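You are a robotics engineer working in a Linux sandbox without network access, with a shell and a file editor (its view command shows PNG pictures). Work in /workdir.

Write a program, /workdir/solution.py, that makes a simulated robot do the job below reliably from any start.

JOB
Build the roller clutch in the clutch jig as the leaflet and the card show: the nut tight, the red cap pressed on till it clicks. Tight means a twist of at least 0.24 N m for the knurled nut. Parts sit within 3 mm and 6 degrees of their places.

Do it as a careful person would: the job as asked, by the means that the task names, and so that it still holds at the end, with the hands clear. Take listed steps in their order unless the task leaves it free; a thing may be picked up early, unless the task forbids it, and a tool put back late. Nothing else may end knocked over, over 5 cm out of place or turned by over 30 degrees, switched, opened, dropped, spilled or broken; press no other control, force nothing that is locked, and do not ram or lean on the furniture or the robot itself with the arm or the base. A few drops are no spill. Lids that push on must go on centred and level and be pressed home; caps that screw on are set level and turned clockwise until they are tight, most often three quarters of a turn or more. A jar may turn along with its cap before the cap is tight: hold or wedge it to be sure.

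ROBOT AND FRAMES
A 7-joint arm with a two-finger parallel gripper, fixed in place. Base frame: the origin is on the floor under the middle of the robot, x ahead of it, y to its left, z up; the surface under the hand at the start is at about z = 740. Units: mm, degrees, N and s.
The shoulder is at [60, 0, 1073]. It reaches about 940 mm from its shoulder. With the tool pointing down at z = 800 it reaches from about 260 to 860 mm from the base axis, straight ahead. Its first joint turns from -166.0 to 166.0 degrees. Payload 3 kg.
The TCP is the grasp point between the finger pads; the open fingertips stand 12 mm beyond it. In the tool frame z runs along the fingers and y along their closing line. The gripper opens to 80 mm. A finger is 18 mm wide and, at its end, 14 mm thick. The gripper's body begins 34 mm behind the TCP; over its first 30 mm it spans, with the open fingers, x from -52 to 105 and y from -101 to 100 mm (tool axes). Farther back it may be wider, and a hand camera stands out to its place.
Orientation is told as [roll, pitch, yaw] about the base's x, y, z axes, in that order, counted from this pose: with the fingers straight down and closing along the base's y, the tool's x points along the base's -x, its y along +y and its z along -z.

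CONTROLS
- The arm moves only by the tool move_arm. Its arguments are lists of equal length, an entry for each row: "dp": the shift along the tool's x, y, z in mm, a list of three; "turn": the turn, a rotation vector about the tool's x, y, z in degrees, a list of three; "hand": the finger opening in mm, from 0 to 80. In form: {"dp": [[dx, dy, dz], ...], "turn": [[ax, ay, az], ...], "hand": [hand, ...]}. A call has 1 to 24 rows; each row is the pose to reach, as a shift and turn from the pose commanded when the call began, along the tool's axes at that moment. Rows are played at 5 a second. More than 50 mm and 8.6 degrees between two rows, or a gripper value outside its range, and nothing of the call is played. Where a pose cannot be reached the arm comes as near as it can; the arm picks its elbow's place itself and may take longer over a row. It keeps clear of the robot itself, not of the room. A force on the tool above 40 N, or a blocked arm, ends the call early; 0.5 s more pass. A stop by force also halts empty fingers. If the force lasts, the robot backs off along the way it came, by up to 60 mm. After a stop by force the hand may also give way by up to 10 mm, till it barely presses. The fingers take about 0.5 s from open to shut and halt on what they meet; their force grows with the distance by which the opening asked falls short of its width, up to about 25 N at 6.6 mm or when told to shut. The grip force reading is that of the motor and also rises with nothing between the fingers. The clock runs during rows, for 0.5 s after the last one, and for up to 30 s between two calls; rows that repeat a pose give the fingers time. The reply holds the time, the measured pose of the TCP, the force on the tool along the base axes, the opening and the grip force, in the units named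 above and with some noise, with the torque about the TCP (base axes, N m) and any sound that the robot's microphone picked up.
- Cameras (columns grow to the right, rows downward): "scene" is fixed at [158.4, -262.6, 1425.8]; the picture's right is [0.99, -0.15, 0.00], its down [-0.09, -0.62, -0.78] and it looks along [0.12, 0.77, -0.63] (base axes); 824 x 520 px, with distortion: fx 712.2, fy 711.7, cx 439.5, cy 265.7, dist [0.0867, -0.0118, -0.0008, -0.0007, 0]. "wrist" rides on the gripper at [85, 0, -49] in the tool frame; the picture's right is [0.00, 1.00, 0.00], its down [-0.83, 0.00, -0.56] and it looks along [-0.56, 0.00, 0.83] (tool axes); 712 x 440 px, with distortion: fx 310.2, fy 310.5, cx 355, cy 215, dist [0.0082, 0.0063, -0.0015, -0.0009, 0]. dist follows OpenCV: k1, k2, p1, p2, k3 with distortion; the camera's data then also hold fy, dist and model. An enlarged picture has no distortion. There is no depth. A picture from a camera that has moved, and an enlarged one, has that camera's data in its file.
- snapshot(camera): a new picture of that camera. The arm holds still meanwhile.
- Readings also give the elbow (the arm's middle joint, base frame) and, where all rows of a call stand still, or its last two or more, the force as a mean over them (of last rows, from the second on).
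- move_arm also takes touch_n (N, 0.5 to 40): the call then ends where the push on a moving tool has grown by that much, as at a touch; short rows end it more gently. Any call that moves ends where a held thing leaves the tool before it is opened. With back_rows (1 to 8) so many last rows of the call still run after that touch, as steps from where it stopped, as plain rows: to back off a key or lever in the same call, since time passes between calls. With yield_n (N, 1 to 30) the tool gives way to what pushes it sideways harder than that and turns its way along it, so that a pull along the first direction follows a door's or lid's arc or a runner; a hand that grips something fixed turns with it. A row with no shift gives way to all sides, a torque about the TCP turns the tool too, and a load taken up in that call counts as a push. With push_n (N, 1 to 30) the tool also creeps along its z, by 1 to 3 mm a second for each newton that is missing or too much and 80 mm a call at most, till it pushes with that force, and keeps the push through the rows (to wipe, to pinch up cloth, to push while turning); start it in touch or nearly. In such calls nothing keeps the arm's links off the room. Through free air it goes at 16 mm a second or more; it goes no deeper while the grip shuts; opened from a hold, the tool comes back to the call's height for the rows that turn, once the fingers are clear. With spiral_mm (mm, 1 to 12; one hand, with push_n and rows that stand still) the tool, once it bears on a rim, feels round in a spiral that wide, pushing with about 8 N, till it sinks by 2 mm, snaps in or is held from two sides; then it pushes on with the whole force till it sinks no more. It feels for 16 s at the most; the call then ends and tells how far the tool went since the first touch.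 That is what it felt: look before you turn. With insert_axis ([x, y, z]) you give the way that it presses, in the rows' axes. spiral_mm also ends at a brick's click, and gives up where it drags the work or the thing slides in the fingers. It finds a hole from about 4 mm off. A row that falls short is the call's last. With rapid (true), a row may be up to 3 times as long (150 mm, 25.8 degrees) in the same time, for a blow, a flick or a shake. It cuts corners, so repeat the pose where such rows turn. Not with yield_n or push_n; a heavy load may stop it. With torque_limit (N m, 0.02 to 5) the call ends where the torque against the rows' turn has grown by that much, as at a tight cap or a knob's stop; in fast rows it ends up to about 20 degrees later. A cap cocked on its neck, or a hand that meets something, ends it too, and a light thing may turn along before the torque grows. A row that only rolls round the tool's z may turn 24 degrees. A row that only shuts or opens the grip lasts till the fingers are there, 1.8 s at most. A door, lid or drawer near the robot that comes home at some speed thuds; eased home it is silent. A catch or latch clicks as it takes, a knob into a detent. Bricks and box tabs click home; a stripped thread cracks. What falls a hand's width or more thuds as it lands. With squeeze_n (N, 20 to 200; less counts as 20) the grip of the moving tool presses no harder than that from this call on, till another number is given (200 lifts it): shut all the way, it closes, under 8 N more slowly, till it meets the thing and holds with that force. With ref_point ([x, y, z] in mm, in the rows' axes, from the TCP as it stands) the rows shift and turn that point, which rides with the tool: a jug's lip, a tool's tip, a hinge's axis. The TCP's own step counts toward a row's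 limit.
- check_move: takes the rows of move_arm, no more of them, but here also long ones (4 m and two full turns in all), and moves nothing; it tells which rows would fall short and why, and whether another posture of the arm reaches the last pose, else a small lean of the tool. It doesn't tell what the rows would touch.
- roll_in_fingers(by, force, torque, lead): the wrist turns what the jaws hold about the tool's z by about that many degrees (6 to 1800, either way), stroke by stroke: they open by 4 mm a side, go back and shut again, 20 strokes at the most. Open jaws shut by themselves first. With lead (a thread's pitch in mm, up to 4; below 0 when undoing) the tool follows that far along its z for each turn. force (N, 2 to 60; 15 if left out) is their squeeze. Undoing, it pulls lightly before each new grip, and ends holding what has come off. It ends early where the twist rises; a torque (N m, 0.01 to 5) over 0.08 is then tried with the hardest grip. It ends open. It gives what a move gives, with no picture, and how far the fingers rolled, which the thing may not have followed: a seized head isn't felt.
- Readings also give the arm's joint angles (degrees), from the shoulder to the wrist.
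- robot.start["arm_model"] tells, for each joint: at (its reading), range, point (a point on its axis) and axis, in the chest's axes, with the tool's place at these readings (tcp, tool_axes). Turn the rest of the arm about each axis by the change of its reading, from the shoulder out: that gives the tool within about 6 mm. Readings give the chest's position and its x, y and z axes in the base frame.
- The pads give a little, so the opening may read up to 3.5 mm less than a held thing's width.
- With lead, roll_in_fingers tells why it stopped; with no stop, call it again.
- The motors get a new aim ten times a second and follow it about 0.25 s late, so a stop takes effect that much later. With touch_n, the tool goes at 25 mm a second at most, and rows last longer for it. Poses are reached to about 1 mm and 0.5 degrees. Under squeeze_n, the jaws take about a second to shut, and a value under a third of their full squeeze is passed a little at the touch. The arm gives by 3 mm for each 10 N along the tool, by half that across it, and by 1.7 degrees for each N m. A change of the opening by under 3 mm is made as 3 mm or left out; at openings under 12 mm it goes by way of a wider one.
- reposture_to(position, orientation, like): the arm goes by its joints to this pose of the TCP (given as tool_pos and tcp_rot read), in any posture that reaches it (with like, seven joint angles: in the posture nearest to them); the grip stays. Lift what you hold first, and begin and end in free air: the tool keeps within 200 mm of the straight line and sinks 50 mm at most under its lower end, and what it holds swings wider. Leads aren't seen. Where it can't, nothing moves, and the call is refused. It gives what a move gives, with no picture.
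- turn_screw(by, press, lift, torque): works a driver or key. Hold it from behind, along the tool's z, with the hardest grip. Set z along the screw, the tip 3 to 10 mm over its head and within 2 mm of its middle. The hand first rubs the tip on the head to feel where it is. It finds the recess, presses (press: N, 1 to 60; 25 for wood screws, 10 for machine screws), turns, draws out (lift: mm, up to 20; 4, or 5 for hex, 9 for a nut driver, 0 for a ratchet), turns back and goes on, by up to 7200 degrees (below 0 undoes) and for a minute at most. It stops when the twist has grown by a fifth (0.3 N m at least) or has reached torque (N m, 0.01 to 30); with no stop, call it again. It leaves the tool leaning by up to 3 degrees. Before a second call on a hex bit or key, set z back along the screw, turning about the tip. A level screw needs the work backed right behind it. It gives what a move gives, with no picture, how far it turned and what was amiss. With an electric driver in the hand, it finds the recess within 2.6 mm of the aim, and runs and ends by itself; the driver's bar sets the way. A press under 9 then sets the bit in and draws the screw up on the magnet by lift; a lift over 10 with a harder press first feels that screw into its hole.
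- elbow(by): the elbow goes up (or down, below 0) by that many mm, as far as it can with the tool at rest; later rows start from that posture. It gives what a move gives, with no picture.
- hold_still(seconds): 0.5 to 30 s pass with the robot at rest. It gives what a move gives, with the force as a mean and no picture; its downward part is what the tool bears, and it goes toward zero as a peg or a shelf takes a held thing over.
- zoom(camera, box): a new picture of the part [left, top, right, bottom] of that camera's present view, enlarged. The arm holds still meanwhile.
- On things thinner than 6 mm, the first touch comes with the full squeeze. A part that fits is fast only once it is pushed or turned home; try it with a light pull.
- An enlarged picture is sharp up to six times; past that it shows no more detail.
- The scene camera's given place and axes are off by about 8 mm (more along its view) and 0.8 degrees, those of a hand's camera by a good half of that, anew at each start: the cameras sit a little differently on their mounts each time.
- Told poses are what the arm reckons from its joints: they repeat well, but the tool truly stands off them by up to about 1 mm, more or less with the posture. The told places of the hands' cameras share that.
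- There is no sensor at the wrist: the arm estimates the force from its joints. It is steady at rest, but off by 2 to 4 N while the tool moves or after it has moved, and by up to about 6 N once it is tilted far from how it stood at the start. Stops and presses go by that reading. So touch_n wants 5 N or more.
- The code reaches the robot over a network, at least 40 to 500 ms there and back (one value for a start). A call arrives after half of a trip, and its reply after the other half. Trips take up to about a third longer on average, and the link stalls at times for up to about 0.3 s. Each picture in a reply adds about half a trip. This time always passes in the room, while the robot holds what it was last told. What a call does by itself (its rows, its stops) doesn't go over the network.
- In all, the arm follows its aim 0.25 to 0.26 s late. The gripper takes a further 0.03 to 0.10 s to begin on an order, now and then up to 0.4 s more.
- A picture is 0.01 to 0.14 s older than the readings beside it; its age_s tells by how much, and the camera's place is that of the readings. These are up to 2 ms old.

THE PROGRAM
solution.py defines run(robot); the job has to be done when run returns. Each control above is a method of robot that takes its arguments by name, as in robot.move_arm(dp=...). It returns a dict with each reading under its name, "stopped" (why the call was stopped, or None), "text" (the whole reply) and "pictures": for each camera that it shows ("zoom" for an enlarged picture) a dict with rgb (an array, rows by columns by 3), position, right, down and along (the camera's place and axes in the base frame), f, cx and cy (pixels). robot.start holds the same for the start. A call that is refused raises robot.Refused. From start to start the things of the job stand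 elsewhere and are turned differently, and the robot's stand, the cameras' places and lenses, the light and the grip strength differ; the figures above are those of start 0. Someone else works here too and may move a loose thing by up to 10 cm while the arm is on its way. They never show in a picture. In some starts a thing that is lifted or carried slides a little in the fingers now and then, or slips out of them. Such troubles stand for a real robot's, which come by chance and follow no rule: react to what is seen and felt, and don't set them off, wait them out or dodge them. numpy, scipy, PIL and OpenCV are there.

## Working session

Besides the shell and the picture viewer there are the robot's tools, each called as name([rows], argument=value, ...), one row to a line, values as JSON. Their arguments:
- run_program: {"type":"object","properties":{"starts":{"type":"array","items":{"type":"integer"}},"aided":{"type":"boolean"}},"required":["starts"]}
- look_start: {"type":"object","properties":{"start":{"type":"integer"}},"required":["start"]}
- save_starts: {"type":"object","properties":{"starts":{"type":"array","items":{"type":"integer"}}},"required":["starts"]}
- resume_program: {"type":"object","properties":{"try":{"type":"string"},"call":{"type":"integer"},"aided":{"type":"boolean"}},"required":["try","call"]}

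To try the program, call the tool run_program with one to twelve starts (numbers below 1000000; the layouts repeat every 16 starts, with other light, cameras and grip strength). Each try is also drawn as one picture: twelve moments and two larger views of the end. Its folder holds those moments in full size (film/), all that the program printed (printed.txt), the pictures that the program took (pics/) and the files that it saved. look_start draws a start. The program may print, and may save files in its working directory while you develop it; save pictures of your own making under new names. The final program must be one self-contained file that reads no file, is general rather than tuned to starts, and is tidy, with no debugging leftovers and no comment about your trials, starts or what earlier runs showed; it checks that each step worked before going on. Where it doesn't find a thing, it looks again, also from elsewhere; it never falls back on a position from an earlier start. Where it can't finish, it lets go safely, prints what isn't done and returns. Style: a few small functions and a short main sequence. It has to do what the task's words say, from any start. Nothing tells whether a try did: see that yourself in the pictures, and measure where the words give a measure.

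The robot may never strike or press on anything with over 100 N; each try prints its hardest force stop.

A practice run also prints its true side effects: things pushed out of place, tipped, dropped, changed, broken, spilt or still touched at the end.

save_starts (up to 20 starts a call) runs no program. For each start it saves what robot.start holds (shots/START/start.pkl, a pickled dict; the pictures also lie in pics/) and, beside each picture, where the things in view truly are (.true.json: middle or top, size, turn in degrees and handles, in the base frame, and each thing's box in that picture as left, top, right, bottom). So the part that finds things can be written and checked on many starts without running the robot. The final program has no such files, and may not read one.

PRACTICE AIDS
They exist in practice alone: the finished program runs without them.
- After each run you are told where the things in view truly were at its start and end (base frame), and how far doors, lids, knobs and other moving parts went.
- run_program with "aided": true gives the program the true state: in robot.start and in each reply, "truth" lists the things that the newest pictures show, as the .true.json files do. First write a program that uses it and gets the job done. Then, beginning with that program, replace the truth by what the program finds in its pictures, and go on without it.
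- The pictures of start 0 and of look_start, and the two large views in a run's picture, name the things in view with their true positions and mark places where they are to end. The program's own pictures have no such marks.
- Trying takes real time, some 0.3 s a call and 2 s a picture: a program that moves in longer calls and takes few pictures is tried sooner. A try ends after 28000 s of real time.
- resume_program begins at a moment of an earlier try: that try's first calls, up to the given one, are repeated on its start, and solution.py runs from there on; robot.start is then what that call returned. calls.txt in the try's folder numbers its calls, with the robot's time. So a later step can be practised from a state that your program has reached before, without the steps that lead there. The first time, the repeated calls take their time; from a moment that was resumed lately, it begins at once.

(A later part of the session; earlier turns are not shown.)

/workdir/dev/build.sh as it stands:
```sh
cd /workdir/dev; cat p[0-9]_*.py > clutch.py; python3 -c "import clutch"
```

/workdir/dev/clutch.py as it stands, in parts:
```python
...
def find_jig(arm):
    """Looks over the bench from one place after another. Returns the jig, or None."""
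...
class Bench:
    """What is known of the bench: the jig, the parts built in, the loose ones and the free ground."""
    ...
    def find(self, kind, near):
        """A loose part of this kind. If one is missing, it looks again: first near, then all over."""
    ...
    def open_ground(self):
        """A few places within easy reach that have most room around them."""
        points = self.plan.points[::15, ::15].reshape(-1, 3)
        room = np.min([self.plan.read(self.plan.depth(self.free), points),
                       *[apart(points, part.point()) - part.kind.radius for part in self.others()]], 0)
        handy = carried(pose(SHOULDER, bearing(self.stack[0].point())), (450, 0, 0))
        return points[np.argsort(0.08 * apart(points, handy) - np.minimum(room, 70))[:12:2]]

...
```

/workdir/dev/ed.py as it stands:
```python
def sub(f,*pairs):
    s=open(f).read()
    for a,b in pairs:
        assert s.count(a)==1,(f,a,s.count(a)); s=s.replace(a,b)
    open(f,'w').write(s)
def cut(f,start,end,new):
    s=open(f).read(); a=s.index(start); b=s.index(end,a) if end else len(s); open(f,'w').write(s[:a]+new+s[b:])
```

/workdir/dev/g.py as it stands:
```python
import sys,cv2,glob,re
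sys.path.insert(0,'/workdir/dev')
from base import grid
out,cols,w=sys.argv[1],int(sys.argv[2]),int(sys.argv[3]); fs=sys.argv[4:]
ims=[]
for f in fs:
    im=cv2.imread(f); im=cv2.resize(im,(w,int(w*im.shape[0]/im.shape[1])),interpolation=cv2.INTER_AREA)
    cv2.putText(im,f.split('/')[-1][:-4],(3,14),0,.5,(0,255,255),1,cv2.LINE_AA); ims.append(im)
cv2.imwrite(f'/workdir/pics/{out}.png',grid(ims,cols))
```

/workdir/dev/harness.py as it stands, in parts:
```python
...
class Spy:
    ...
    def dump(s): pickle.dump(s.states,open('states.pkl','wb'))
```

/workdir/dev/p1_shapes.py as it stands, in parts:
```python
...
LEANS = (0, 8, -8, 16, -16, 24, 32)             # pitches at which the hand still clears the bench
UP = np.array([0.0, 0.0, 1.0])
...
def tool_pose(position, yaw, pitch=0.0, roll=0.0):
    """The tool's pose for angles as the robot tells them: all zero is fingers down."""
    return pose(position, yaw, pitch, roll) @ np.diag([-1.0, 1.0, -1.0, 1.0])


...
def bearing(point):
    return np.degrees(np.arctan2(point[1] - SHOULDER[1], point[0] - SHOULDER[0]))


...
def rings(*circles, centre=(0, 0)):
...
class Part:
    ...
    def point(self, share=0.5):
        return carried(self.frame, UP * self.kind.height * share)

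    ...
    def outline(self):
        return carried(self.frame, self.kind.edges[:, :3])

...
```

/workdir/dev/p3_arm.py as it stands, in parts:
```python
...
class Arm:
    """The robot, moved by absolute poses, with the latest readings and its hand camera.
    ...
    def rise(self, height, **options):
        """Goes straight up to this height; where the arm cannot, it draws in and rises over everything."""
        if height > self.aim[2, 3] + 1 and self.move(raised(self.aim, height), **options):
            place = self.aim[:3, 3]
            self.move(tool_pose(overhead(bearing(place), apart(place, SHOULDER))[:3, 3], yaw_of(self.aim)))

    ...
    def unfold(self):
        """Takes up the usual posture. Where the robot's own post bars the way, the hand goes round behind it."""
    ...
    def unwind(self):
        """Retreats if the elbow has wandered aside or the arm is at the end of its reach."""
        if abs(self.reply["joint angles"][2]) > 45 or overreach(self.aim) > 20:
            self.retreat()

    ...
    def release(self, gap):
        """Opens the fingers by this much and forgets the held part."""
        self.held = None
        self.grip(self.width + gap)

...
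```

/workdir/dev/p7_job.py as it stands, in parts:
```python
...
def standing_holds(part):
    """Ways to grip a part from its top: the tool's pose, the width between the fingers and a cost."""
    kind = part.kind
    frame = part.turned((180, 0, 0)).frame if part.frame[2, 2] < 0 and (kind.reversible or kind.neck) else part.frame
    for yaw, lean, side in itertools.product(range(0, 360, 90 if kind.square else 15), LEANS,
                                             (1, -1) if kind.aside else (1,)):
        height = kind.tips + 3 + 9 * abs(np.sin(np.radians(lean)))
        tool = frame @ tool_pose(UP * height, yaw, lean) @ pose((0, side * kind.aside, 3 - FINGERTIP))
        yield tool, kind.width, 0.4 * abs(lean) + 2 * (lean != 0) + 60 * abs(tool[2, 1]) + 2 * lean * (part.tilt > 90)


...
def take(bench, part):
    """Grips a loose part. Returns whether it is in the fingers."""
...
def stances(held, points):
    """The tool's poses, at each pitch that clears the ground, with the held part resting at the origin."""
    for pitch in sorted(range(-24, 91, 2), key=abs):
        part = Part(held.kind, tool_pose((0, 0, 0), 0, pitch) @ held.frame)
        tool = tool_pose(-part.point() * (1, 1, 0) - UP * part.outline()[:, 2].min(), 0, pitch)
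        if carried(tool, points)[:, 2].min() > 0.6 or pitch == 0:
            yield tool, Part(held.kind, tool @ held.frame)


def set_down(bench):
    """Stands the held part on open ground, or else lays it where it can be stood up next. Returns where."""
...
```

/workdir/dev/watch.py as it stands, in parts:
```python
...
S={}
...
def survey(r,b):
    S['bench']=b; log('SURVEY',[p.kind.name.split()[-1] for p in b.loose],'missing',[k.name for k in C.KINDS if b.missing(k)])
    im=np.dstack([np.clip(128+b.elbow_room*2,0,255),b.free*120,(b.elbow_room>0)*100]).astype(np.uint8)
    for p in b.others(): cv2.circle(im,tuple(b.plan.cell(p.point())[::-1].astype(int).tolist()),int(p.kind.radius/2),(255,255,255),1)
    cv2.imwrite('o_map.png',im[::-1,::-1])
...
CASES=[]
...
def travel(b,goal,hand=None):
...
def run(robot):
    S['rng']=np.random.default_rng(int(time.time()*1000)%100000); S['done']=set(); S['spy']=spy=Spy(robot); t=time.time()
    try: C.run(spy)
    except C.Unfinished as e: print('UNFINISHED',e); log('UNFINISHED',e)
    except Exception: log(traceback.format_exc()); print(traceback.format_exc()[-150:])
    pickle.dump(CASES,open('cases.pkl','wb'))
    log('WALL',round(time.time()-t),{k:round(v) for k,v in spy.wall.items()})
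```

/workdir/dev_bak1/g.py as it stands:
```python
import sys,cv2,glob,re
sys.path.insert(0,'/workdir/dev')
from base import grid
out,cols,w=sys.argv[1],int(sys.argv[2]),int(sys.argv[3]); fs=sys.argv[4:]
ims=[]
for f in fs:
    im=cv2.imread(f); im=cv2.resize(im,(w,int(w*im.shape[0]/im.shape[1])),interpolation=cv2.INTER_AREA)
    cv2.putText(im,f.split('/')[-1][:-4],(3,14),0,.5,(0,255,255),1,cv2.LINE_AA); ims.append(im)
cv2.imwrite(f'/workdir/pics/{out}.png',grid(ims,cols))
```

View /workdir/runs/059_start102/film.png

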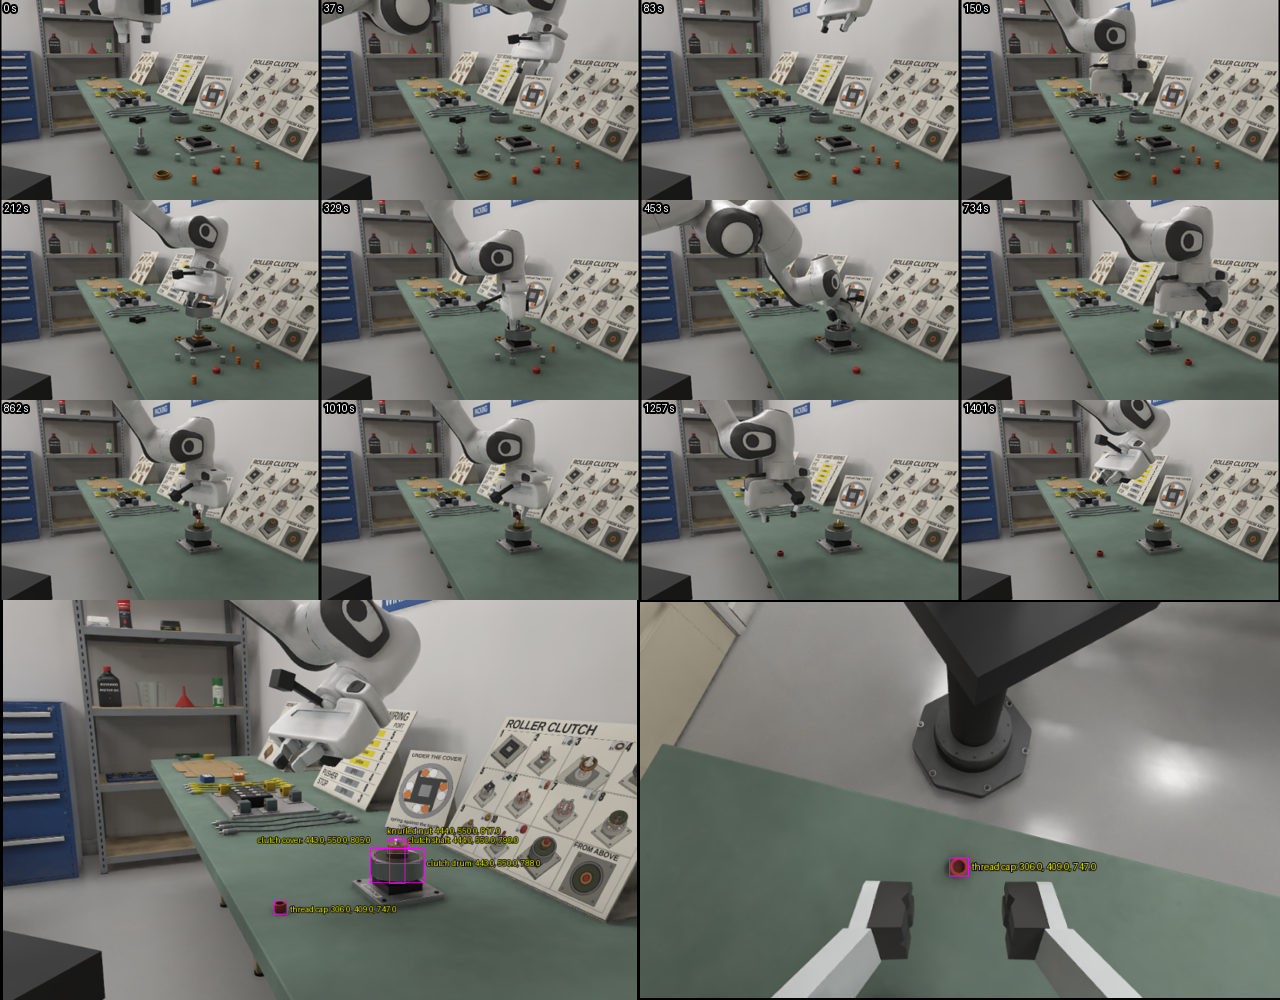

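```bash
cd /workdir; awk '{printf "%s:%s ", $1, substr($4,1,4)}' runs/059_start102/calls.txt | fold -w 200 | sed -n '12,26p'; grep -n roll runs/059_start102/calls.txt | tr '\n' ';'; ls runs/059_start102/pics/*.png | wc -l; ls runs/059_start102/pics/*.png | xargs -n1 basename | tr '\n' ' ' | sed 's/.png//g; s/_zoom/z/g; s/_wrist/w/g'
```

```text
zoom 258:move 259:move 260:chec 261:move 262:zoom 263:zoom 264:move 265:move 266:move 267:move 268:move 269:zoom 270:chec 271:move 272:zoom 273:move 274:zoom 275:move 276:move 277:chec 278:move 279:mo
ve 280:zoom 281:zoom 282:move 283:move 284:move 285:move 286:move 287:zoom 288:chec 289:move 290:zoom 291:move 292:zoom 293:move 294:move 295:chec 296:move 297:zoom 298:zoom 299:move 300:move 301:move
 302:move 303:move 304:zoom 305:chec 306:move 307:zoom 308:move 309:zoom 310:move 311:move 312:chec 313:move 314:zoom 315:zoom 316:move 317:move 318:move 319:move 320:move 321:zoom 322:chec 323:move 3
24:zoom 325:move 326:zoom 327:move 328:move 329:chec 330:move 331:move 332:zoom 333:zoom 334:move 335:move 336:move 337:move 338:move 339:zoom 340:chec 341:move 342:move 343:zoom 344:move 345:zoom 346
:move 347:move 348:chec 349:move 350:move 351:zoom 352:zoom 353:move 354:move 355:move 356:move 357:move 358:zoom 359:move 360:zoom 361:move 362:roll 363:move 364:move 365:roll 366:move 367:move 368:r
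oll 369:move 370:move 371:roll 372:move 373:move 374:roll 375:move 376:move 377:roll 378:move 379:move 380:roll 381:move 382:move 383:move 384:move 385:move 386:move 387:move 388:move 389:move 390:mov
e 391:zoom 392:chec 393:move 394:zoom 395:move 396:zoom 397:move 398:move 399:chec 400:move 401:move 402:move 403:snap 404:zoom 405:chec 406:move 407:zoom 408:chec 409:move 410:zoom 411:chec 412:move 
413:move 414:zoom 415:chec 416:move 417:move 418:move 419:move 420:chec 421:move 422:move 423:move 424:move 425:move 426:move 427:move 428:snap 429:zoom 430:zoom 431:zoom 432:zoom 433:zoom 434:chec 43
5:move 436:zoom 437:chec 438:move 439:zoom 440:chec 441:chec 442:move 443:move 444:zoom 445:chec 446:move 447:move 448:move 449:move 450:chec 451:move 452:move 453:move 454:move 455:move 456:move 457:
snap 458:zoom 459:zoom 460:zoom 461:zoom 462:zoom 463:chec 464:move 465:zoom 466:chec 467:move 468:zoom 469:chec 470:chec 471:move 472:move 473:zoom 474:chec 475:move 476:zoom 477:move 478:zoom 479:mo
ve 480:move 481:chec 482:move 483:zoom 484:zoom 485:move 486:move 487:move 488:move 489:move 490:move 491:move 492:move 493:move 494:move 495:move 496:move 497:move 498:move 499:move 500:move 501:move
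 502:move 503:move 504:move 505:move 506:move 507:move 508:move 509:move 510:move 511:move 512:move 513:move 514:move 515:move 516:move 517:move 518:move 519:move 520:move 521:move 522:move 523:move 5
24:chec 525:move 526:move 527:move 528:move 529:move 530:move 531:snap 532:zoom 533:zoom 534:zoom 535:zoom 536:zoom 537:chec 538:move 539:zoom 540:chec 541:move 542:zoom 543:chec 544:chec 545:move 546
:move 547:zoom 548:chec 549:move 550:move 551:move 552:move 553:chec 554:move 555:move 556:move 557:move 558:move 559:move 560:snap 561:zoom 562:zoom 563:zoom 564:zoom 565:zoom 566:chec 567:move 568:z
oom 569:chec 570:move 571:zoom 572:chec 573:move 574:move 575:zoom 576:chec 577:move 578:zoom 579:move 580:zoom 581:move 582:move 583:chec 584:move 585:zoom 586:zoom 587:move 588:move 589:move 590:mov
362:362 524.0 s roll_in_fingers;365:365 550.6 s roll_in_fingers;368:368 577.4 s roll_in_fingers;371:371 604.2 s roll_in_fingers;374:374 631.1 s roll_in_fingers;377:377 657.8 s roll_in_fingers;380:380 678.0 s roll_in_fingers;235
000_scene 000w 005w 006z 008z 011z 013z 015z 018z 020z 024w 026w 027z 028z 031z 034z 037z 042z 045z 047z 051w 052z 053z 054z 055z 056z 057z 059z 060z 061z 062z 063z 064z 066z 067z 068z 069z 070z 072z 074w 077w 078z 079z 080z 081z 082z 085w 086z 090z 093w 094z 096z 097z 098z 099z 100z 104z 107z 113z 117z 119z 125z 126z 133z 136z 138z 145z 146z 153z 158z 160z 167z 168z 186z 189z 191z 198z 199z 210z 213z 215z 223z 224z 230z 233z 235z 242z 243z 249z 253z 255z 260z 261z 268z 271z 273z 280z 281z 287z 290z 292z 298z 299z 305z 308z 310z 317z 318z 324z 327z 329z 335z 336z 342z 345z 347z 353z 354z 360z 363z 365z 372z 373z 379z 383z 386z 392z 393z 399z 401z 437z 441z 443z 450w 451z 454z 457z 461z 476w 477z 478z 479z 480z 481z 484z 487z 493z 506w 507z 508z 509z 510z 511z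 514z 518z 523z 526z 528z 533z 534z 583w 584z 585z 586z 587z 588z 591z 594z 599z 613w 614z 615z 616z 617z 618z 621z 624z 628z 631z 633z 638z 639z 688w 689z 690z 691z 694z 697z 702z 716w 717z 718z 719z 720z 721z 722z 725z 728z 733z 746w 747z 748z 749z 750z 751z 755z 758z 762z 775w 776z 777z 778z 779z 780z 783z 786z 790z 804w 805z 806z 807z 808z 809z 815z 818z 822z 836w 837z 838z 839z 840z 841z 844z 847z 852z 
```

```bash
cd /workdir; P=runs/059_start102/pics; python3 dev/g.py a 6 250 $(for n in 441 443 451 454 457 461 484 487 493 514 518 523 526 528 533 534 591 594 599 621 624 628 631 633 638 639 694 697 702 725 728 733 755 758 762 783; do echo $P/${n}_zoom.png; done); sed -n 80,250p dev/p1_shapes.py | grep -n -A12 "^CAP\|^class Kind" | head -70
```

```text
52:class Kind:
53-    name: str
54-    radius: float
55-    height: float
56-    edges: np.ndarray
57-    solids: list
58-    width: float = 0.0          # across the place where it is gripped
59-    tips: float = 0.0           # height of the fingertips over its foot in that grip
60-    seat: float = 0.0           # height of its foot over the bench once it is built in
61-    square: bool = False        # whether its turn matters
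62-    reversible: bool = False    # whether it may stand on either end
63-    hand: int = 1
64-    aside: float = 0.0          # how far from its axis it is gripped
--
103:CAP = Kind("thread cap", 9.5, 13.5, rings((9.5, 0), (9.5, 11), (7, 13.5)),
104-           [(ROUND, 0, 9.4, 0, 11), (ROUND, 0, 7.5, 11, 13.2)], width=19, tips=4, seat=85,
105-           neck=(10, 19), warmth=(0.3, 1))
106-SEQUENCE = [SHAFT, BUSH, DRUM, STARS[0], *[SPRING] * 4, *[ROLLER] * 4, COVER, NUT, CAP]
107-KINDS = [SHAFT, BUSH, DRUM, *STARS, SPRING, ROLLER, COVER, NUT, CAP]
108-PITCH, NUT_HOME = 1.75, 72.0                            # the thread, and the nut's seat once it is tight
109-# Beside a face of the star whose tooth is at +y. Both fall the last few mm and must touch nothing as they start.
110-BAYS = {SPRING: (27.7, 8.8), ROLLER: (28.3, -4.9)}
111-SPRING_LEAN = 4.0                                       # how far a spring leans from its tooth as it is let go
112-
113-
114-@dataclass(eq=False)
115-class Part:
```

View /workdir/pics/a.png

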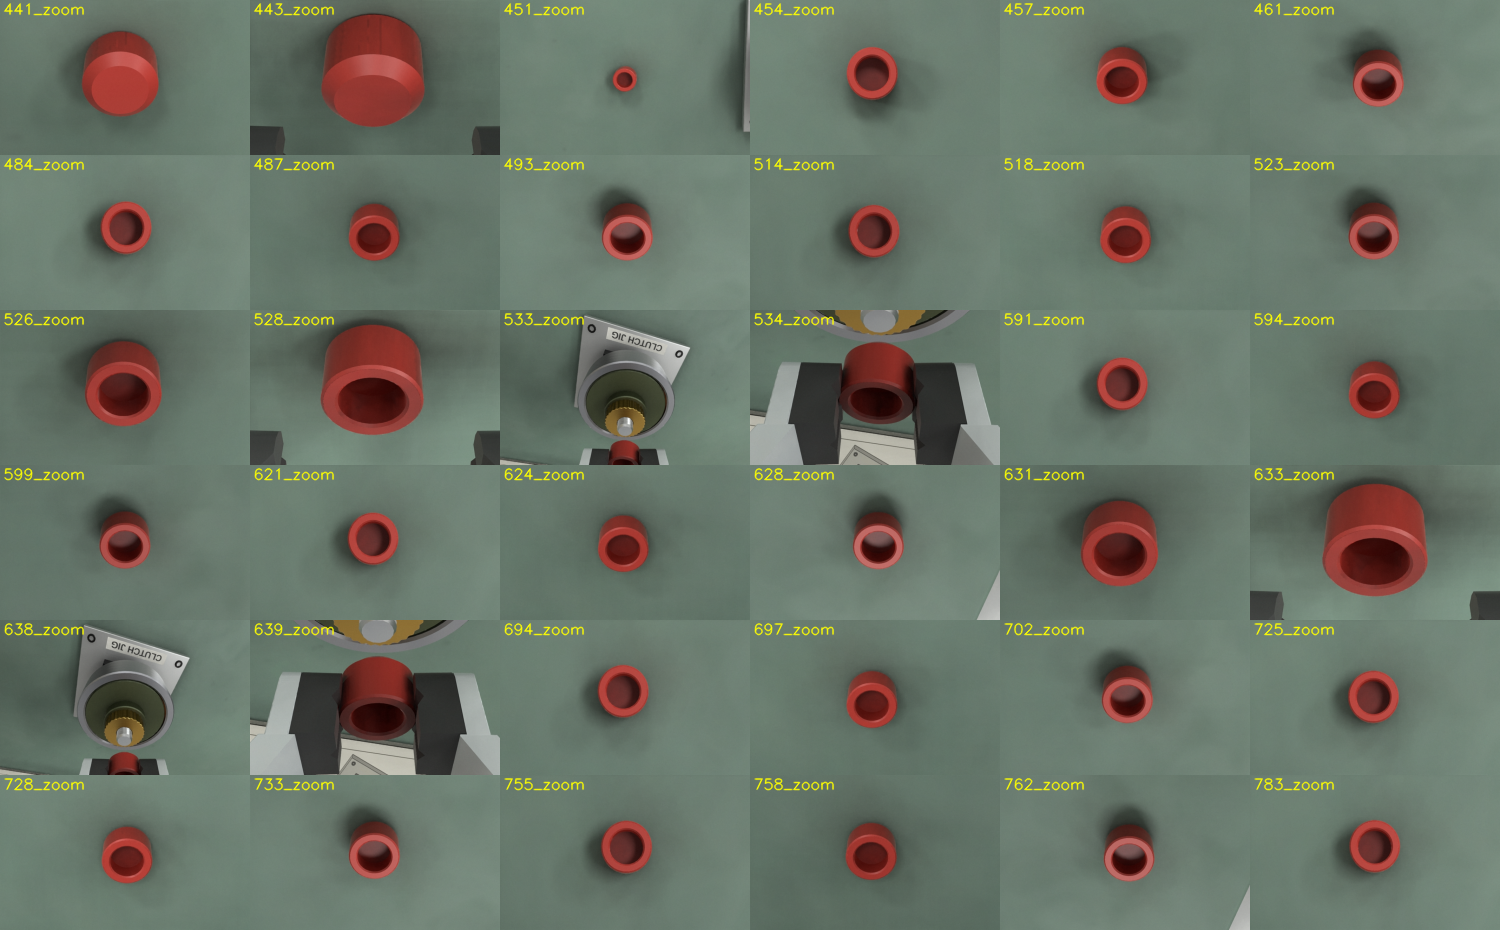

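```bash
cd /workdir; sed -n 96,250p dev/p1_shapes.py
```

```text
def rings(*circles, centre=(0, 0)):
    samples = []
    for radius, z in circles:
        a = np.linspace(0, 2 * np.pi, int(24 + 2.5 * radius), endpoint=False)
        samples.append(np.c_[centre[0] + radius * np.cos(a), centre[1] + radius * np.sin(a),
                             np.full_like(a, z), -np.sin(a), np.cos(a), 0 * a])
    return np.vstack(samples)


def fourfold(*corners):
    """The path through these corners and its three copies at quarter turns."""
    samples = []
    for a, b in zip(np.array(corners, float), np.array(corners[1:], float)):
        length = np.linalg.norm(b - a)
        along = np.linspace(0.1, 0.9, int(3 + min(length, 50) / 2))[:, None]
        samples.append(np.c_[a + along * (b - a), np.tile((b - a) / length, (len(along), 1))])
    path = np.vstack(samples)
    turns = [pose(yaw=90 * k) for k in range(4)]
    return np.vstack([np.c_[carried(t, path[:, :3]), carried(t, path[:, 3:])] for t in turns])


def squares(*outlines):
    return np.vstack([fourfold((half, -half, z), (half, half, z)) for half, z in outlines])


def star_edges(hand):
    """The cam star; hand (1 or -1) tells at which end of each face the tooth stands."""
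    outline = [(20.5, -28.3), (20.5, 15.8), (31.4, 15.8), (28.3, 20.5)]
    return np.vstack([fourfold(*[(x, hand * y, z) for x, y in outline]) for z in (0.2, 19.1)]
                     + [squares((9.4, 19.1))])


@dataclass(frozen=True, eq=False)
class Kind:
    name: str
    radius: float
    height: float
    edges: np.ndarray
    solids: list
    width: float = 0.0          # across the place where it is gripped
    tips: float = 0.0           # height of the fingertips over its foot in that grip
    seat: float = 0.0           # height of its foot over the bench once it is built in
    square: bool = False        # whether its turn matters
    reversible: bool = False    # whether it may stand on either end
    hand: int = 1
    aside: float = 0.0          # how far from its axis it is gripped
    squeeze: float = 200.0      # the most force that it is gripped with
    neck: tuple = ()            # height and width of the place where it is gripped if it has toppled
    warmth: tuple = (-1, 1)     # bounds on how much redder than blue its middle looks

    @property
    def extent(self):
        return np.hypot(self.radius, self.height / 2)


JIG = Kind("clutch jig", 77, 24,
           np.vstack([squares((54.65, 9.55), (29.85, 9.55), (29.85, 23.55), (15.45, 23.55))]
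                     + [rings((3.95, 10.65), centre=c) for c in itertools.product((-45.85, 45.85), repeat=2)]),
           [(SQUARE, 0, 54.65, 0, 9.6), (SQUARE, 15.45, 29.85, 9.2, 23.6)], square=True)
SHAFT = Kind("clutch shaft", 23, 81,
             np.vstack([rings((22.7, 18.9), (12.8, 19.7), (12.9, 28.3), (11.9, 29.3), (5.95, 79.1), (5, 80.8)),
                        squares((14.9, 0.5), (8.95, 29.2), (8.75, 47.8)),
                        fourfold((8.75, 8.75, 30), (8.75, 8.75, 47))]),
             [(SQUARE, 0, 15, 0, 14), (ROUND, 0, 22.4, 14, 19), (ROUND, 0, 12.6, 19, 28.5),
              (SQUARE, 0, 8.7, 28.5, 48), (ROUND, 0, 5.8, 48, 80.5)],
             width=18, tips=38, seat=10, square=True, neck=(60, 12))
BUSH = Kind("bronze bush", 22, 9,
            rings((21.85, 2.3), (21.15, 3.15), (16.15, 3.1), (16.4, 8), (15.7, 8.7), (14, 8.7), (13.35, 7.8)),
            [(ROUND, 13.5, 21.7, 0, 2.8), (ROUND, 13.8, 16.1, 2.8, 8.6)], width=33, tips=4, seat=30)
DRUM = Kind("clutch drum", 43, 30,
            rings((42.8, 0.8), (42.75, 28.9), (41.75, 29.9), (36.95, 29.9), (35.75, 28.6), (17.3, 4.3), (17.3, 0.5)),
            [(ROUND, 17.3, 42.6, 0, 4.4), (ROUND, 36.2, 42.6, 4, 29.7)], width=7, tips=13.5, seat=33, aside=39.3)
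STARS = [Kind("cam star", 35.4, 19, star_edges(hand), [(SQUARE, 9.4, 20.5, 0, 19), (ROUND, 35, 35, 0, 19)],
              width=41, tips=12, seat=39, square=True, hand=hand) for hand in (1, -1)]
SPRING = Kind("rubber spring", 6, 20, rings((5, 0), (6, 1.1), (5.4, 6.7), (5.4, 13.6), (6, 19.1), (5, 20.1)),
              [(ROUND, 0, 5.75, 0, 19.6)], width=12, tips=13, seat=38, reversible=True, neck=(16, 12), warmth=(0.3, 1),
              squeeze=25)
ROLLER = Kind("steel roller", 7, 20, rings((6, 0), (7, 1.1), (7, 19.1), (6, 20.1)),
              [(ROUND, 0, 6.8, 0, 19.6)], width=14, tips=13, seat=38, reversible=True, neck=(16, 14), warmth=(-1, 0.3))
COVER = Kind("clutch cover", 35.5, 13,
             rings((35.3, 0.7), (35.25, 2.85), (17.7, 3), (17.9, 12.2), (17.2, 13), (7.1, 13.1), (6.45, 12.2)),
             [(ROUND, 6.5, 35.3, 0, 2.9), (ROUND, 6.8, 17.7, 2.5, 12.8)], width=36, tips=5, seat=59)
NUT = Kind("knurled nut", 16, 11, rings((15.5, 0), (15.4, 10.8), (6.45, 10.8), (6.45, 0)),
           [(ROUND, 6.4, 15.3, 0, 10.8)], width=31, tips=3, seat=82.5, reversible=True)
CAP = Kind("thread cap", 9.5, 13.5, rings((9.5, 0), (9.5, 11), (7, 13.5)),
           [(ROUND, 0, 9.4, 0, 11), (ROUND, 0, 7.5, 11, 13.2)], width=19, tips=4, seat=85,
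           neck=(10, 19), warmth=(0.3, 1))
SEQUENCE = [SHAFT, BUSH, DRUM, STARS[0], *[SPRING] * 4, *[ROLLER] * 4, COVER, NUT, CAP]
KINDS = [SHAFT, BUSH, DRUM, *STARS, SPRING, ROLLER, COVER, NUT, CAP]
PITCH, NUT_HOME = 1.75, 72.0                            # the thread, and the nut's seat once it is tight
# Beside a face of the star whose tooth is at +y. Both fall the last few mm and must touch nothing as they start.
BAYS = {SPRING: (27.7, 8.8), ROLLER: (28.3, -4.9)}
SPRING_LEAN = 4.0                                       # how far a spring leans from its tooth as it is let go


@dataclass(eq=False)
class Part:
    kind: Kind
    frame: np.ndarray           # the origin is the middle of its foot
    score: float = 0.0          # the share of its edges that the picture showed

    def point(self, share=0.5):
        return carried(self.frame, UP * self.kind.height * share)

    @property
    def tilt(self):
        tilt = np.degrees(np.arccos(np.clip(self.frame[2, 2], -1, 1)))
        return min(tilt, 180 - tilt) if self.kind.reversible else tilt

    @property
    def standing(self):
        return self.tilt < 1

    def outline(self):
        return carried(self.frame, self.kind.edges[:, :3])

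    def turned(self, turn):
        """The part turned about its middle by a rotation vector along its own axes."""
        middle = pose(UP * self.kind.height / 2)
        return Part(self.kind, nudged(self.frame @ middle, np.r_[0, 0, 0, turn]) @ np.linalg.inv(middle))

    def covers(self, points):
        local = carried(np.linalg.inv(self.frame), points)
        inside = np.zeros(local.shape[:-1], bool)
        for norm, inner, outer, bottom, top in self.kind.solids:
            r = np.linalg.norm(local[..., :2], norm, axis=-1)
            inside |= ((r > inner + 0.2 if inner else True) & (r < outer - 0.2)
                       & (local[..., 2] > bottom + 0.2) & (local[..., 2] < top - 0.2))
        return inside

    def distance(self, points):
        """How far the points are from the part (below 0 inside it)."""
        local = carried(np.linalg.inv(self.frame), points)
        gaps = []
        for norm, inner, outer, bottom, top in self.kind.solids:
            r = np.linalg.norm(local[..., :2], norm, axis=-1)
            aside = np.maximum(r - outer, inner - r) if inner else r - outer
            above = np.maximum(local[..., 2] - top, bottom - local[..., 2])
            gaps.append(np.where((aside > 0) & (above > 0), np.hypot(aside, above), np.maximum(aside, above)))
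        return np.min(gaps, 0)


@dataclass
class Fingers:
    """The two fingers, as something that hides edges."""
    frame: np.ndarray
    opening: float

    def covers(self, points):
        x, y, z = np.moveaxis(carried(np.linalg.inv(self.frame), points), -1, 0)
        out = np.abs(y) - self.opening / 2
        return (np.abs(x) < 11) & (out > -0.6) & (out < 17 + np.maximum(-z, 0)) & (z < FINGERTIP + 1.5)
```

```bash
cd /workdir; sed -n 85,291p dev/p2_vision.py; cat dev/t10.py dev/harness.py
```

```text
        nx, ny = normals[..., 0], normals[..., 1]
        return np.clip(found[..., 0] * (nx * nx - ny * ny) + found[..., 1] * 2 * nx * ny, -0.3, 1)

    def edge_offsets(self, uv, normals, reach):
        """For each sample, the way along its normal to the nearest clear edge, and if there is one."""
        steps = np.arange(-reach - 1.25, reach + 1.3, 0.5)
        colours = sample(self.smooth, uv[:, None] + normals[:, None] * steps[:, None], cv2.INTER_CUBIC)
        slope = 2 * np.linalg.norm(np.diff(colours, axis=1), axis=2)
        before, here, after, way = slope[:, :-2], slope[:, 1:-1], slope[:, 2:], steps[1:-2] + 0.25
        merit = (here >= before) * (here > after) * (here > 2) * np.sqrt(here) * np.exp(-1.4 * (way / reach) ** 2)
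        best = np.arange(len(uv)), merit.argmax(1)
        bend = np.minimum(before[best] - 2 * here[best] + after[best], -1e-6)
        return way[best[1]] + np.clip(0.25 * (before[best] - after[best]) / bend, -0.5, 0.5), merit[best] > 0


def sample(image, uv, interpolation=cv2.INTER_LINEAR):
    blocks = np.array_split(uv.astype(np.float32), 1 + len(uv) // 30000)
    return np.concatenate([cv2.remap(image, block, None, interpolation) for block in blocks])


def drawn(picture, frame, edges):
    """Where the edge samples of a thing in this pose fall in the picture, and their normals."""
    uv = picture.project(carried(frame, edges[:, :3]))
    along = picture.project(carried(frame, edges[:, :3] + 0.1 * edges[:, 3:])) - uv
    along /= np.linalg.norm(along, axis=1, keepdims=True) + 1e-9
    return uv, np.c_[along[:, 1], -along[:, 0]]


def flanks(picture, part):
    """The lines along which the camera's rays graze the part's round sides."""
    x, y, _ = carried(np.linalg.inv(part.frame), picture.eye)
    samples = [np.zeros((0, 6))]
    for (norm, inner, outer, bottom, top), side in itertools.product(part.kind.solids, (1, -1)):
        if norm == ROUND and inner < outer < np.hypot(x, y):
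            a, r = np.arctan2(y, x) + side * np.arccos(outer / np.hypot(x, y)), outer + 0.2
            samples += [[(r * np.cos(a), r * np.sin(a), z, 0, 0, 1)] for z in np.arange(bottom + 1.5, top - 1, 0.7)]
    return np.vstack(samples)


def visible_edges(picture, part, others=(), most=10000):
    edges = part.kind.edges
    if part.tilt > 30:
        edges = np.vstack([edges, flanks(picture, part)])
    edges = edges[::1 + len(edges) // most]
    return edges[picture.sees(carried(part.frame, edges[:, :3]), [part, *others])]


def match(picture, part, others=(), blur=0.2):
    """The share of the part's visible edges that the picture bears out, to within blur mm."""
    edges = visible_edges(picture, part, others)
    if len(edges) < 12:
        return 0.0
    uv, normals = drawn(picture, part.frame, edges)
    return float(picture.agreement(uv[None], normals, max(1.2, blur * picture.scale(part.point()))).mean())


def search(pictures, part, spans, others=()):
    """Tries poses on ever finer grids; spans bound the shifts and turns along the part's axes."""
    scale, spans = pictures[0].scale(part.point()), np.array(spans, float)
    lever = np.radians(max(part.kind.radius, part.kind.height / 2))
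    per_unit = np.array([1, 1, 1, lever, lever, lever])
    step = max(0.5, 1.2 / scale)
    while np.prod(2 * np.ceil(spans * per_unit / step) + 1) > 6000 / len(pictures):
        step *= 1.2
    while True:
        counts = np.ceil(spans * per_unit / step).astype(int)
        shifts, turns = (np.array(list(itertools.product(*[np.linspace(-spans[k], spans[k], 2 * counts[k] + 1)
                                                           for k in axes]))) for axes in ((0, 1, 2), (3, 4, 5)))
        frames, moves = [part.turned(turn).frame for turn in turns], shifts @ part.frame[:3, :3].T
        merit = np.zeros(len(frames) * len(moves))
        for picture in pictures:
            edges = visible_edges(picture, part, others, 400 // len(pictures))
            if len(edges) >= 12:
                uv = np.vstack([picture.project(carried(frame, edges[:, :3]) + moves[:, None]) for frame in frames])
                normals = np.repeat([drawn(picture, frame, edges)[1] for frame in frames], len(moves), 0)
                merit += picture.agreement(uv, normals, max(1.0, 0.6 * step * scale)).mean(1)
        if not merit.any():
            return part
        turn, move = divmod(merit.argmax(), len(moves))
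        part = Part(part.kind, shifted(frames[turn], moves[move]))
        if step * scale <= 1.5:
            return part
        spans, step = np.minimum(spans, 1.2 * step / per_unit), (0.4 if spans.astype(bool).sum() < 5 else 0.6) * step


def refine(scene, slack, reaches):
    """Robust least squares that draws edges onto pictures.

    scene(x) gives (picture, frame, edges) for each view; x starts at zero, and slack tells how far
    each of its entries may be expected to move.
    """
    x, stiffness = np.zeros(len(slack)), np.diag(8 / np.maximum(slack, 1e-4) ** 2)
    for reach in reaches:
        views = scene(x)
        marks = [drawn(*view) for view in views]
        offsets, found = (np.concatenate(a) for a in zip(*[
            view[0].edge_offsets(*mark, reach) for view, mark in zip(views, marks)]))
        uv, normals = (np.vstack(a) for a in zip(*marks))
        slopes = np.array([
            ((np.vstack([p.project(carried(f, e[:, :3])) for p, f, e in scene(x + h)]) - uv) * normals).sum(1)
            for h in 0.01 * np.eye(len(x))]) / 0.01
        weights = found * 1.0
        for _ in range(8):
            step = np.linalg.solve((slopes * weights) @ slopes.T + stiffness,
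                                   (slopes * weights) @ offsets - stiffness @ x)
            weights = found / (1 + ((offsets - step @ slopes) / max(0.7, reach / 3)) ** 2) ** 2
        x += step
    return x


def fitted(pictures, parts, slack, others=()):
    """The parts, moved as one so that their edges fit the pictures best."""
    anchor, views = parts[0].frame, []
    for picture, part in itertools.product(pictures, parts):
        edges = visible_edges(picture, part, [other for other in (*parts, *others) if other is not part])
        views += [(picture, part, edges)] * (len(edges) >= 12)

    def moved(frame, x):
        return nudged(anchor, x) @ np.linalg.inv(anchor) @ frame

    change = np.zeros(6)
    if views:
        change = refine(lambda x: [(picture, moved(part.frame, x), edges) for picture, part, edges in views],
                        np.array(slack, float), (np.clip(0.5 * pictures[0].scale(parts[0].point()), 3, 6), 3, 2, 2))
    return [replace(part, frame=moved(part.frame, change)) for part in parts]


def measure(picture, guess, spans, others=(), slack=None):
    """The part's pose from one picture: a search within spans, then a fine fit within slack."""
    part, = fitted([picture], [search([picture], guess, spans, others)], slack or spans, others)
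    return replace(part, score=match(picture, part, others))


def clearest(parts):
    return max(parts, key=lambda part: part.score, default=None)


def likeliest_first(parts):
    """A part that is upside down shows few edges, which are soon matched, so such a fit counts less."""
    return sorted(parts, key=lambda part: part.score * (0.15 * (part.tilt > 135) - 1))


def distinct(parts, count):
    """The first so many of the parts that differ clearly from those before them."""
    kept = []
    for part in parts:
        axes = slice(1 if part.kind.square else 2, 3)
        if all(part.kind is not other.kind or np.linalg.norm(part.point() - other.point()) > 5
               or (part.frame[:3, axes] * other.frame[:3, axes]).sum(0).min() < 0.93 for other in kept):
            kept.append(part)
    return kept[:count]


def attitudes(kind):
    """Rotations, some 15 degrees apart, in which a fallen part may come to lie."""
    for tilt in range(0, 61 if kind in STARS else 91 if kind.reversible else 181, 15):
        for heading in np.linspace(0, 360, max(1, round(24 * np.sin(np.radians(tilt)))), endpoint=False):
            for spin in range(0, 90, 18 if kind in STARS else 45 if kind.square else 90):
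                yield pose(yaw=heading, pitch=tilt) @ pose((0, 0, -kind.height / 2), spin)


def merits(picture, part, moves, blur):
    """How well the picture bears the part out, to within blur mm, after each of these moves."""
    edges = visible_edges(picture, part, most=150)
    if len(edges) < 12:
        return np.zeros(len(moves))
    uv = picture.project(carried(part.frame, edges[:, :3]) + moves[:, None])
    return picture.agreement(uv, drawn(picture, part.frame, edges)[1], blur * picture.scale(part.point())).mean(1)


def likely_poses(picture, kind, point, span, heights, blur):
    """For each attitude and height, the place within span of the point where the part matches best."""
    steps = np.arange(-span, span + 0.1, 1.3 * blur)
    moves = np.array(list(itertools.product(steps, steps))) @ picture.frame[:3, :2].T
    for attitude, height in itertools.product(attitudes(kind), heights):
        ray = (point - picture.eye) * (1 + height / (point - picture.eye)[2])
        part = Part(kind, shifted(attitude, picture.eye + ray))
        merit = merits(picture, part, moves, blur)
        yield Part(kind, shifted(part.frame, moves[merit.argmax()]), merit.max())


def triangulated(pictures, part, blur):
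    """The part, so far placed by the first picture alone, slid along its ray to where the others show it."""
    ray = (part.point() - pictures[0].eye) / np.linalg.norm(part.point() - pictures[0].eye)
    moves = np.arange(-30, 30, blur)[:, None] * ray
    merit = np.mean([merits(picture, part, moves, blur) for picture in pictures], 0)
    return Part(part.kind, shifted(part.frame, moves[merit.argmax()]), merit.max())


def colour_fits(pictures, part):
    middle = part.point()[None, None]
    colours = np.array([sample(picture.smooth, picture.project(middle))[0, 0] for picture in pictures])
    warmth = np.median((colours[:, 0] - colours[:, 2]) / (colours[:, 0] + colours[:, 2] + 1))
    return part.kind.warmth[0] <= warmth <= part.kind.warmth[1]


def fallen(pictures, kinds, point, span, heights, known, possible):
    """The best fit for a part that lies anyhow near the point, among the known parts."""
    pictures, blur = [picture.without(known) for picture in pictures], 0.6 + 0.06 * kinds[0].extent
    guesses = [guess for kind in kinds for guess in likely_poses(pictures[0], kind, point, span, heights, blur)]
    guesses = [triangulated(pictures, guess, blur) for guess in likeliest_first(guesses)[:250]]
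    guesses = [guess for guess in guesses if possible(guess, 3 * blur) and colour_fits(pictures, guess)]
    spans, fits = (*[1.5 * blur] * 3, 12, 12, 15 * kinds[0].square), []
    for guess in distinct(likeliest_first(guesses), 16):
        part, = fitted(pictures, [search(pictures, guess, spans, known)], spans, known)
        fits.append(replace(part, score=np.mean([match(picture, part, known, 0.35) for picture in pictures])))
    return next((part for part in likeliest_first(fits) if possible(part, 2.5)), None)
from t8 import *
from multiprocessing import Pool
cv2.setNumThreads(1)
def one(c):
    t0=time.time(); pics=[P(v) for v in c['views']]; known=parts(c['stack']+c['loose']); t=near_truth(c)
    b=Bench.__new__(Bench); b.stack,b.loose=parts(c['stack']),parts(c['loose']); b.table=b.stack[0].frame[2,3]
    p=fallen(pics,[ALL[k] for k in c['kinds']],c['point'],c['span'],c['heights'],known,b.possible)
    if p is None: return f"{c['id'][3:]} {'MISS' if t else '-'}"
    T=[t for t in c['truth'] if 'centre' in t]; n=min(T,key=lambda t:np.linalg.norm(t['centre']-p.point())) if T else dict(centre=[0,0,0],name='-',tilt=0)
    d=np.linalg.norm(n['centre']-p.point()); ok=t is not None and np.linalg.norm(t['centre']-p.point())<2.5 and abs(min(t['tilt'],180-t['tilt'] if p.kind.reversible else 999)-p.tilt)<8
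    return f"{c['id'][3:]} {p.kind.name[-4:]} {int(c['span'])} T{t and t['tilt']} {'ok' if ok else 'BAD' if t else 'none'} {p.score:.2f}"+('' if ok else f" t{p.tilt:.0f} ({n['name'][-4:]} {d:.0f})")+f" {time.time()-t0:.0f}s"
if __name__=='__main__':
    cs=[c for c in cases(sys.argv[1]) if len(sys.argv)<3 or eval(sys.argv[2])]
    with Pool(2) as pool: print(' | '.join(pool.map(one,cs,1)))
import sys,time,pickle,os,glob,importlib
import numpy as np, cv2
sys.path.insert(0,'/workdir/dev')
KNOWN={'stopped','text','t','tool_pos','tcp_rot','wrist_force','wrist_torque','opening','grasp_force','joint angles','elbow','chest position','chest axes','truth','pictures','arm_model',"joints allow a turn about the tool's z of",'taken'}
LOG=open('log.txt','a',buffering=1)
def log(*a):
    with np.printoptions(precision=2,suppress=True,linewidth=250): print(*a,file=LOG)
class Spy:
    def __init__(s,robot,n=0):
        s._r=robot; s.start=robot.start; s.Refused=robot.Refused; s.n=n; s.truth=robot.start.get('truth'); s.states={}; s.seen={}; s.last=robot.start; s.wall={}
    def __getattr__(s,name):
        def f(**kw):
            s.n+=1
            t0=time.time()
            try: r=getattr(s._r,name)(**kw)
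            except s.Refused as e: log(f'  #{s.n} REFUSED',name,{k:v for k,v in kw.items() if k not in('dp','turn','hand')},e); raise
            s.wall[name]=s.wall.get(name,0)+time.time()-t0
            if r.get('truth'): s.truth=r['truth']; s.seen.update({t['name']:t for t in r['truth']})
            if 'tool_pos' in r: s.last=r
            s.states[s.n]=dict(tool_pos=s.last['tool_pos'],tcp_rot=s.last['tcp_rot'],opening=s.last['opening'],truth=r.get('truth') if name in('zoom','snapshot') else None)
            o={k:v for k,v in kw.items() if k not in('dp','turn','hand')}
            if 'dp' in kw: o={'n':len(kw['dp']),'d':np.round(kw['dp'][-1],1).tolist(),'h':round(kw['hand'][-1],1),**o}
            if 'tool_pos' in r: log(f"  #{s.n} t{r['t']}",name[:6],o,'->',r['tool_pos'],r['tcp_rot'],'F',r['wrist_force'],'Tz',r['wrist_torque'][2],'op',r['opening'],r['grasp_force'],'j3',r['joint angles'][2],r['stopped'] or '',{k:v for k,v in r.items() if k not in KNOWN} or '')
            else: log(f"  #{s.n}",name,o, '' if name in('zoom','snapshot') else r['text'])
            return r
        return f
    def dump(s): pickle.dump(s.states,open('states.pkl','wb'))
```

```bash
cd /workdir/dev; python3 - <<'E'
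from ed import *
sub('p1_shapes.py',('rings((9.5, 0), (9.5, 11), (7, 13.5)),','rings((6.2, 0), (9.5, 0), (9.5, 11), (7, 13.5)),'))
sub('p7_job.py',('''    for yaw, lean, side in itertools.product(range(0, 360, 90 if kind.square else 15), LEANS,
                                             (1, -1) if kind.aside else (1,)):
''','''    leans = LEANS + (-24,) * int(part.tilt > 90)
    for yaw, lean, side in itertools.product(range(0, 360, 90 if kind.square else 15), leans,
                                             (1, -1) if kind.aside else (1,)):
'''),
('''    """The tool's poses, at each pitch that clears the ground, with the held part resting at the origin."""
    for pitch in sorted(range(-24, 91, 2), key=abs):
        part = Part(held.kind, tool_pose((0, 0, 0), 0, pitch) @ held.frame)
        tool = tool_pose(-part.point() * (1, 1, 0) - UP * part.outline()[:, 2].min(), 0, pitch)
''','''    """The tool's poses, at each pitch that clears the ground, with the held part resting at the origin.

    A part that is still top down is held a little higher, so that the hand can lean far enough to lay it over.
    """
    for pitch in sorted(range(-24, 91, 2), key=abs):
        part = Part(held.kind, tool_pose((0, 0, 0), 0, pitch) @ held.frame)
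        height = 7 * (92 < part.tilt < 120) - part.outline()[:, 2].min()
        tool = tool_pose(UP * height - part.point() * (1, 1, 0), 0, pitch)
'''))
E
sh build.sh
cat > capx.py <<'E'
from watch import *
import watch
def tt(spy):
    T=[t for t in spy.truth or [] if t['name']=='thread cap']; return T[0]['tilt'] if T else None
def run(robot,N=6):
    S['rng']=rng=np.random.default_rng(int(time.time())); S['done']=set(); S['spy']=spy=Spy(robot)
    arm=C.Arm(spy); arm.unfold(); jig=C.find_jig(arm); b=C.Bench(arm,jig); b.survey(); near=jig.point()
    try:
      for trial in range(N+1):
        for _ in range(7):
            part=b.find(C.CAP,near); print(f"{part.tilt:.0f}/{tt(spy)}",end=' '); arm.unwind(); b.loose.remove(part)
            try:
                if not C.take(b,part): near=part.point(); print('x',end=' '); continue
                if part.standing: break
                near=C.set_down(b); print(f"(p{np.degrees(np.arcsin(arm.frame[2,0])):.0f})",end=' ')
            except C.Dropped: near=arm.frame[:3,3]
        else: print('GAVE UP'); break
        if trial==N: C.set_down(b); break
        near=b.open_ground()[0]; p=rng.choice([0,40,80]); h=rng.uniform(60,90)
        b.travel(C.tool_pose(near+C.UP*h,C.bearing(near)+(180 if 0 else 0),p*1.0)); arm.release(10); arm.rise(900); print(f"| drop p{p}:",end=' ')
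    except C.Unfinished as e: print('UNF',e)
    except Exception: print(traceback.format_exc()[-300:])
    pickle.dump(CASES,open('cases.pkl','wb'))
E
cat > ../solution.py <<'E'
import sys; sys.path.insert(0,'/workdir/dev')
from capx import run
E
```

```text
(no output)
```

run_program(starts=[102], aided=true)

```text
start 102: the program ran to its end; ended at 97 s after 63 calls; force stops 0; side effects: clutch cap is still touched; picture: runs/060_start102/film.png
truly, at the start (base frame, mm): clutch shaft middle [296.0, 435.0, 780.0], turned 129.0 degrees; bronze bush middle [420.0, 319.0, 744.0], turned -119.0 degrees; clutch drum middle [279.0, 806.0, 755.0], turned -72.0 degrees; cam star middle [119.0, 727.0, 750.0], turned 169.0 degrees; rubber spring middle [583.0, 466.0, 750.0], turned -43.0 degrees; steel roller middle [422.0, 420.0, 750.0], turned -68.0 degrees; rubber spring middle [505.0, 313.0, 750.0], turned -127.0 degrees; steel roller middle [623.0, 605.0, 750.0], turned -47.0 degrees; rubber spring middle [553.0, 547.0, 750.0], turned 104.0 degrees; steel roller middle [470.0, 413.0, 750.0], turned 141.0 degrees; rubber spring middle [632.0, 459.0, 750.0], turned -4.0 degrees; steel roller middle [543.0, 453.0, 750.0], turned -71.0 degrees; clutch cover middle [420.0, 742.0, 746.0], turned 126.0 degrees; knurled nut middle [367.0, 578.0, 745.0], turned -171.0 degrees; thread cap middle [540.0, 391.0, 747.0], turned -76.0 degrees
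truly, at the end (base frame, mm): clutch shaft middle [296.0, 435.0, 780.0], turned 129.0 degrees; bronze bush middle [420.0, 319.0, 744.0], turned -119.0 degrees; clutch drum middle [279.0, 806.0, 755.0], turned -72.0 degrees; cam star middle [119.0, 727.0, 750.0], turned 169.0 degrees; rubber spring middle [583.0, 466.0, 750.0], turned -43.0 degrees; steel roller middle [422.0, 420.0, 750.0], turned -68.0 degrees; rubber spring middle [505.0, 313.0, 750.0], turned -127.0 degrees; steel roller middle [623.0, 605.0, 750.0], turned -47.0 degrees; rubber spring middle [553.0, 547.0, 750.0], turned 104.0 degrees; steel roller middle [470.0, 413.0, 750.0], turned 141.0 degrees; rubber spring middle [632.0, 459.0, 750.0], turned -4.0 degrees; steel roller middle [543.0, 453.0, 750.0], turned -71.0 degrees; clutch cover middle [420.0, 742.0, 746.0], turned 126.0 degrees; knurled nut middle [367.0, 578.0, 745.0], turned -171.0 degrees; thread cap middle [304.0, 518.0, 1103.0], turned -46.0 degrees
0/0 event: the way is blocked
UNF the way is blocked
```

```bash
cd /workdir/dev; sed -i 's/p=rng.choice(\[0,40,80\]); h=rng.uniform(60,90)/p=rng.choice([20,40,55]); h=rng.uniform(50,90)/' capx.py
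```

```text
(no output)
```

run_program(starts=[102], aided=true)

```text
start 102: the program ran to its end; ended at 670 s after 345 calls; force stops 0; side effects: none; picture: runs/061_start102/film.png
truly, at the start (base frame, mm): clutch shaft middle [296.0, 435.0, 780.0], turned 129.0 degrees; bronze bush middle [420.0, 319.0, 744.0], turned -119.0 degrees; clutch drum middle [279.0, 806.0, 755.0], turned -72.0 degrees; cam star middle [119.0, 727.0, 750.0], turned 169.0 degrees; rubber spring middle [583.0, 466.0, 750.0], turned -43.0 degrees; steel roller middle [422.0, 420.0, 750.0], turned -68.0 degrees; rubber spring middle [505.0, 313.0, 750.0], turned -127.0 degrees; steel roller middle [623.0, 605.0, 750.0], turned -47.0 degrees; rubber spring middle [553.0, 547.0, 750.0], turned 104.0 degrees; steel roller middle [470.0, 413.0, 750.0], turned 141.0 degrees; rubber spring middle [632.0, 459.0, 750.0], turned -4.0 degrees; steel roller middle [543.0, 453.0, 750.0], turned -71.0 degrees; clutch cover middle [420.0, 742.0, 746.0], turned 126.0 degrees; knurled nut middle [367.0, 578.0, 745.0], turned -171.0 degrees; thread cap middle [540.0, 391.0, 747.0], turned -76.0 degrees
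truly, at the end (base frame, mm): clutch shaft middle [296.0, 435.0, 780.0], turned 129.0 degrees; bronze bush middle [420.0, 319.0, 744.0], turned -119.0 degrees; clutch drum middle [279.0, 806.0, 755.0], turned -72.0 degrees; cam star middle [119.0, 727.0, 750.0], turned 169.0 degrees; rubber spring middle [583.0, 466.0, 750.0], turned -43.0 degrees; steel roller middle [422.0, 420.0, 750.0], turned -68.0 degrees; rubber spring middle [505.0, 313.0, 750.0], turned -127.0 degrees; steel roller middle [623.0, 605.0, 750.0], turned -47.0 degrees; rubber spring middle [553.0, 547.0, 750.0], turned 104.0 degrees; steel roller middle [470.0, 413.0, 750.0], turned 141.0 degrees; rubber spring middle [632.0, 459.0, 750.0], turned -4.0 degrees; steel roller middle [543.0, 453.0, 750.0], turned -71.0 degrees; clutch cover middle [420.0, 742.0, 746.0], turned 126.0 degrees; knurled nut middle [367.0, 578.0, 745.0], turned -171.0 degrees; thread cap middle [247.0, 571.0, 747.0], turned -27.0 degrees; grey plug middle [-13.0, 747.0, 747.0], turned -45.0 degrees
0/0 | drop p40: 0/0 | drop p20: 90/90 (p52) 0/0 | drop p20: 21/180 (p0) 0/180 x 0/180 | drop p20: 0/180 | drop p20: 0/180 | drop p20: 0/0
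```

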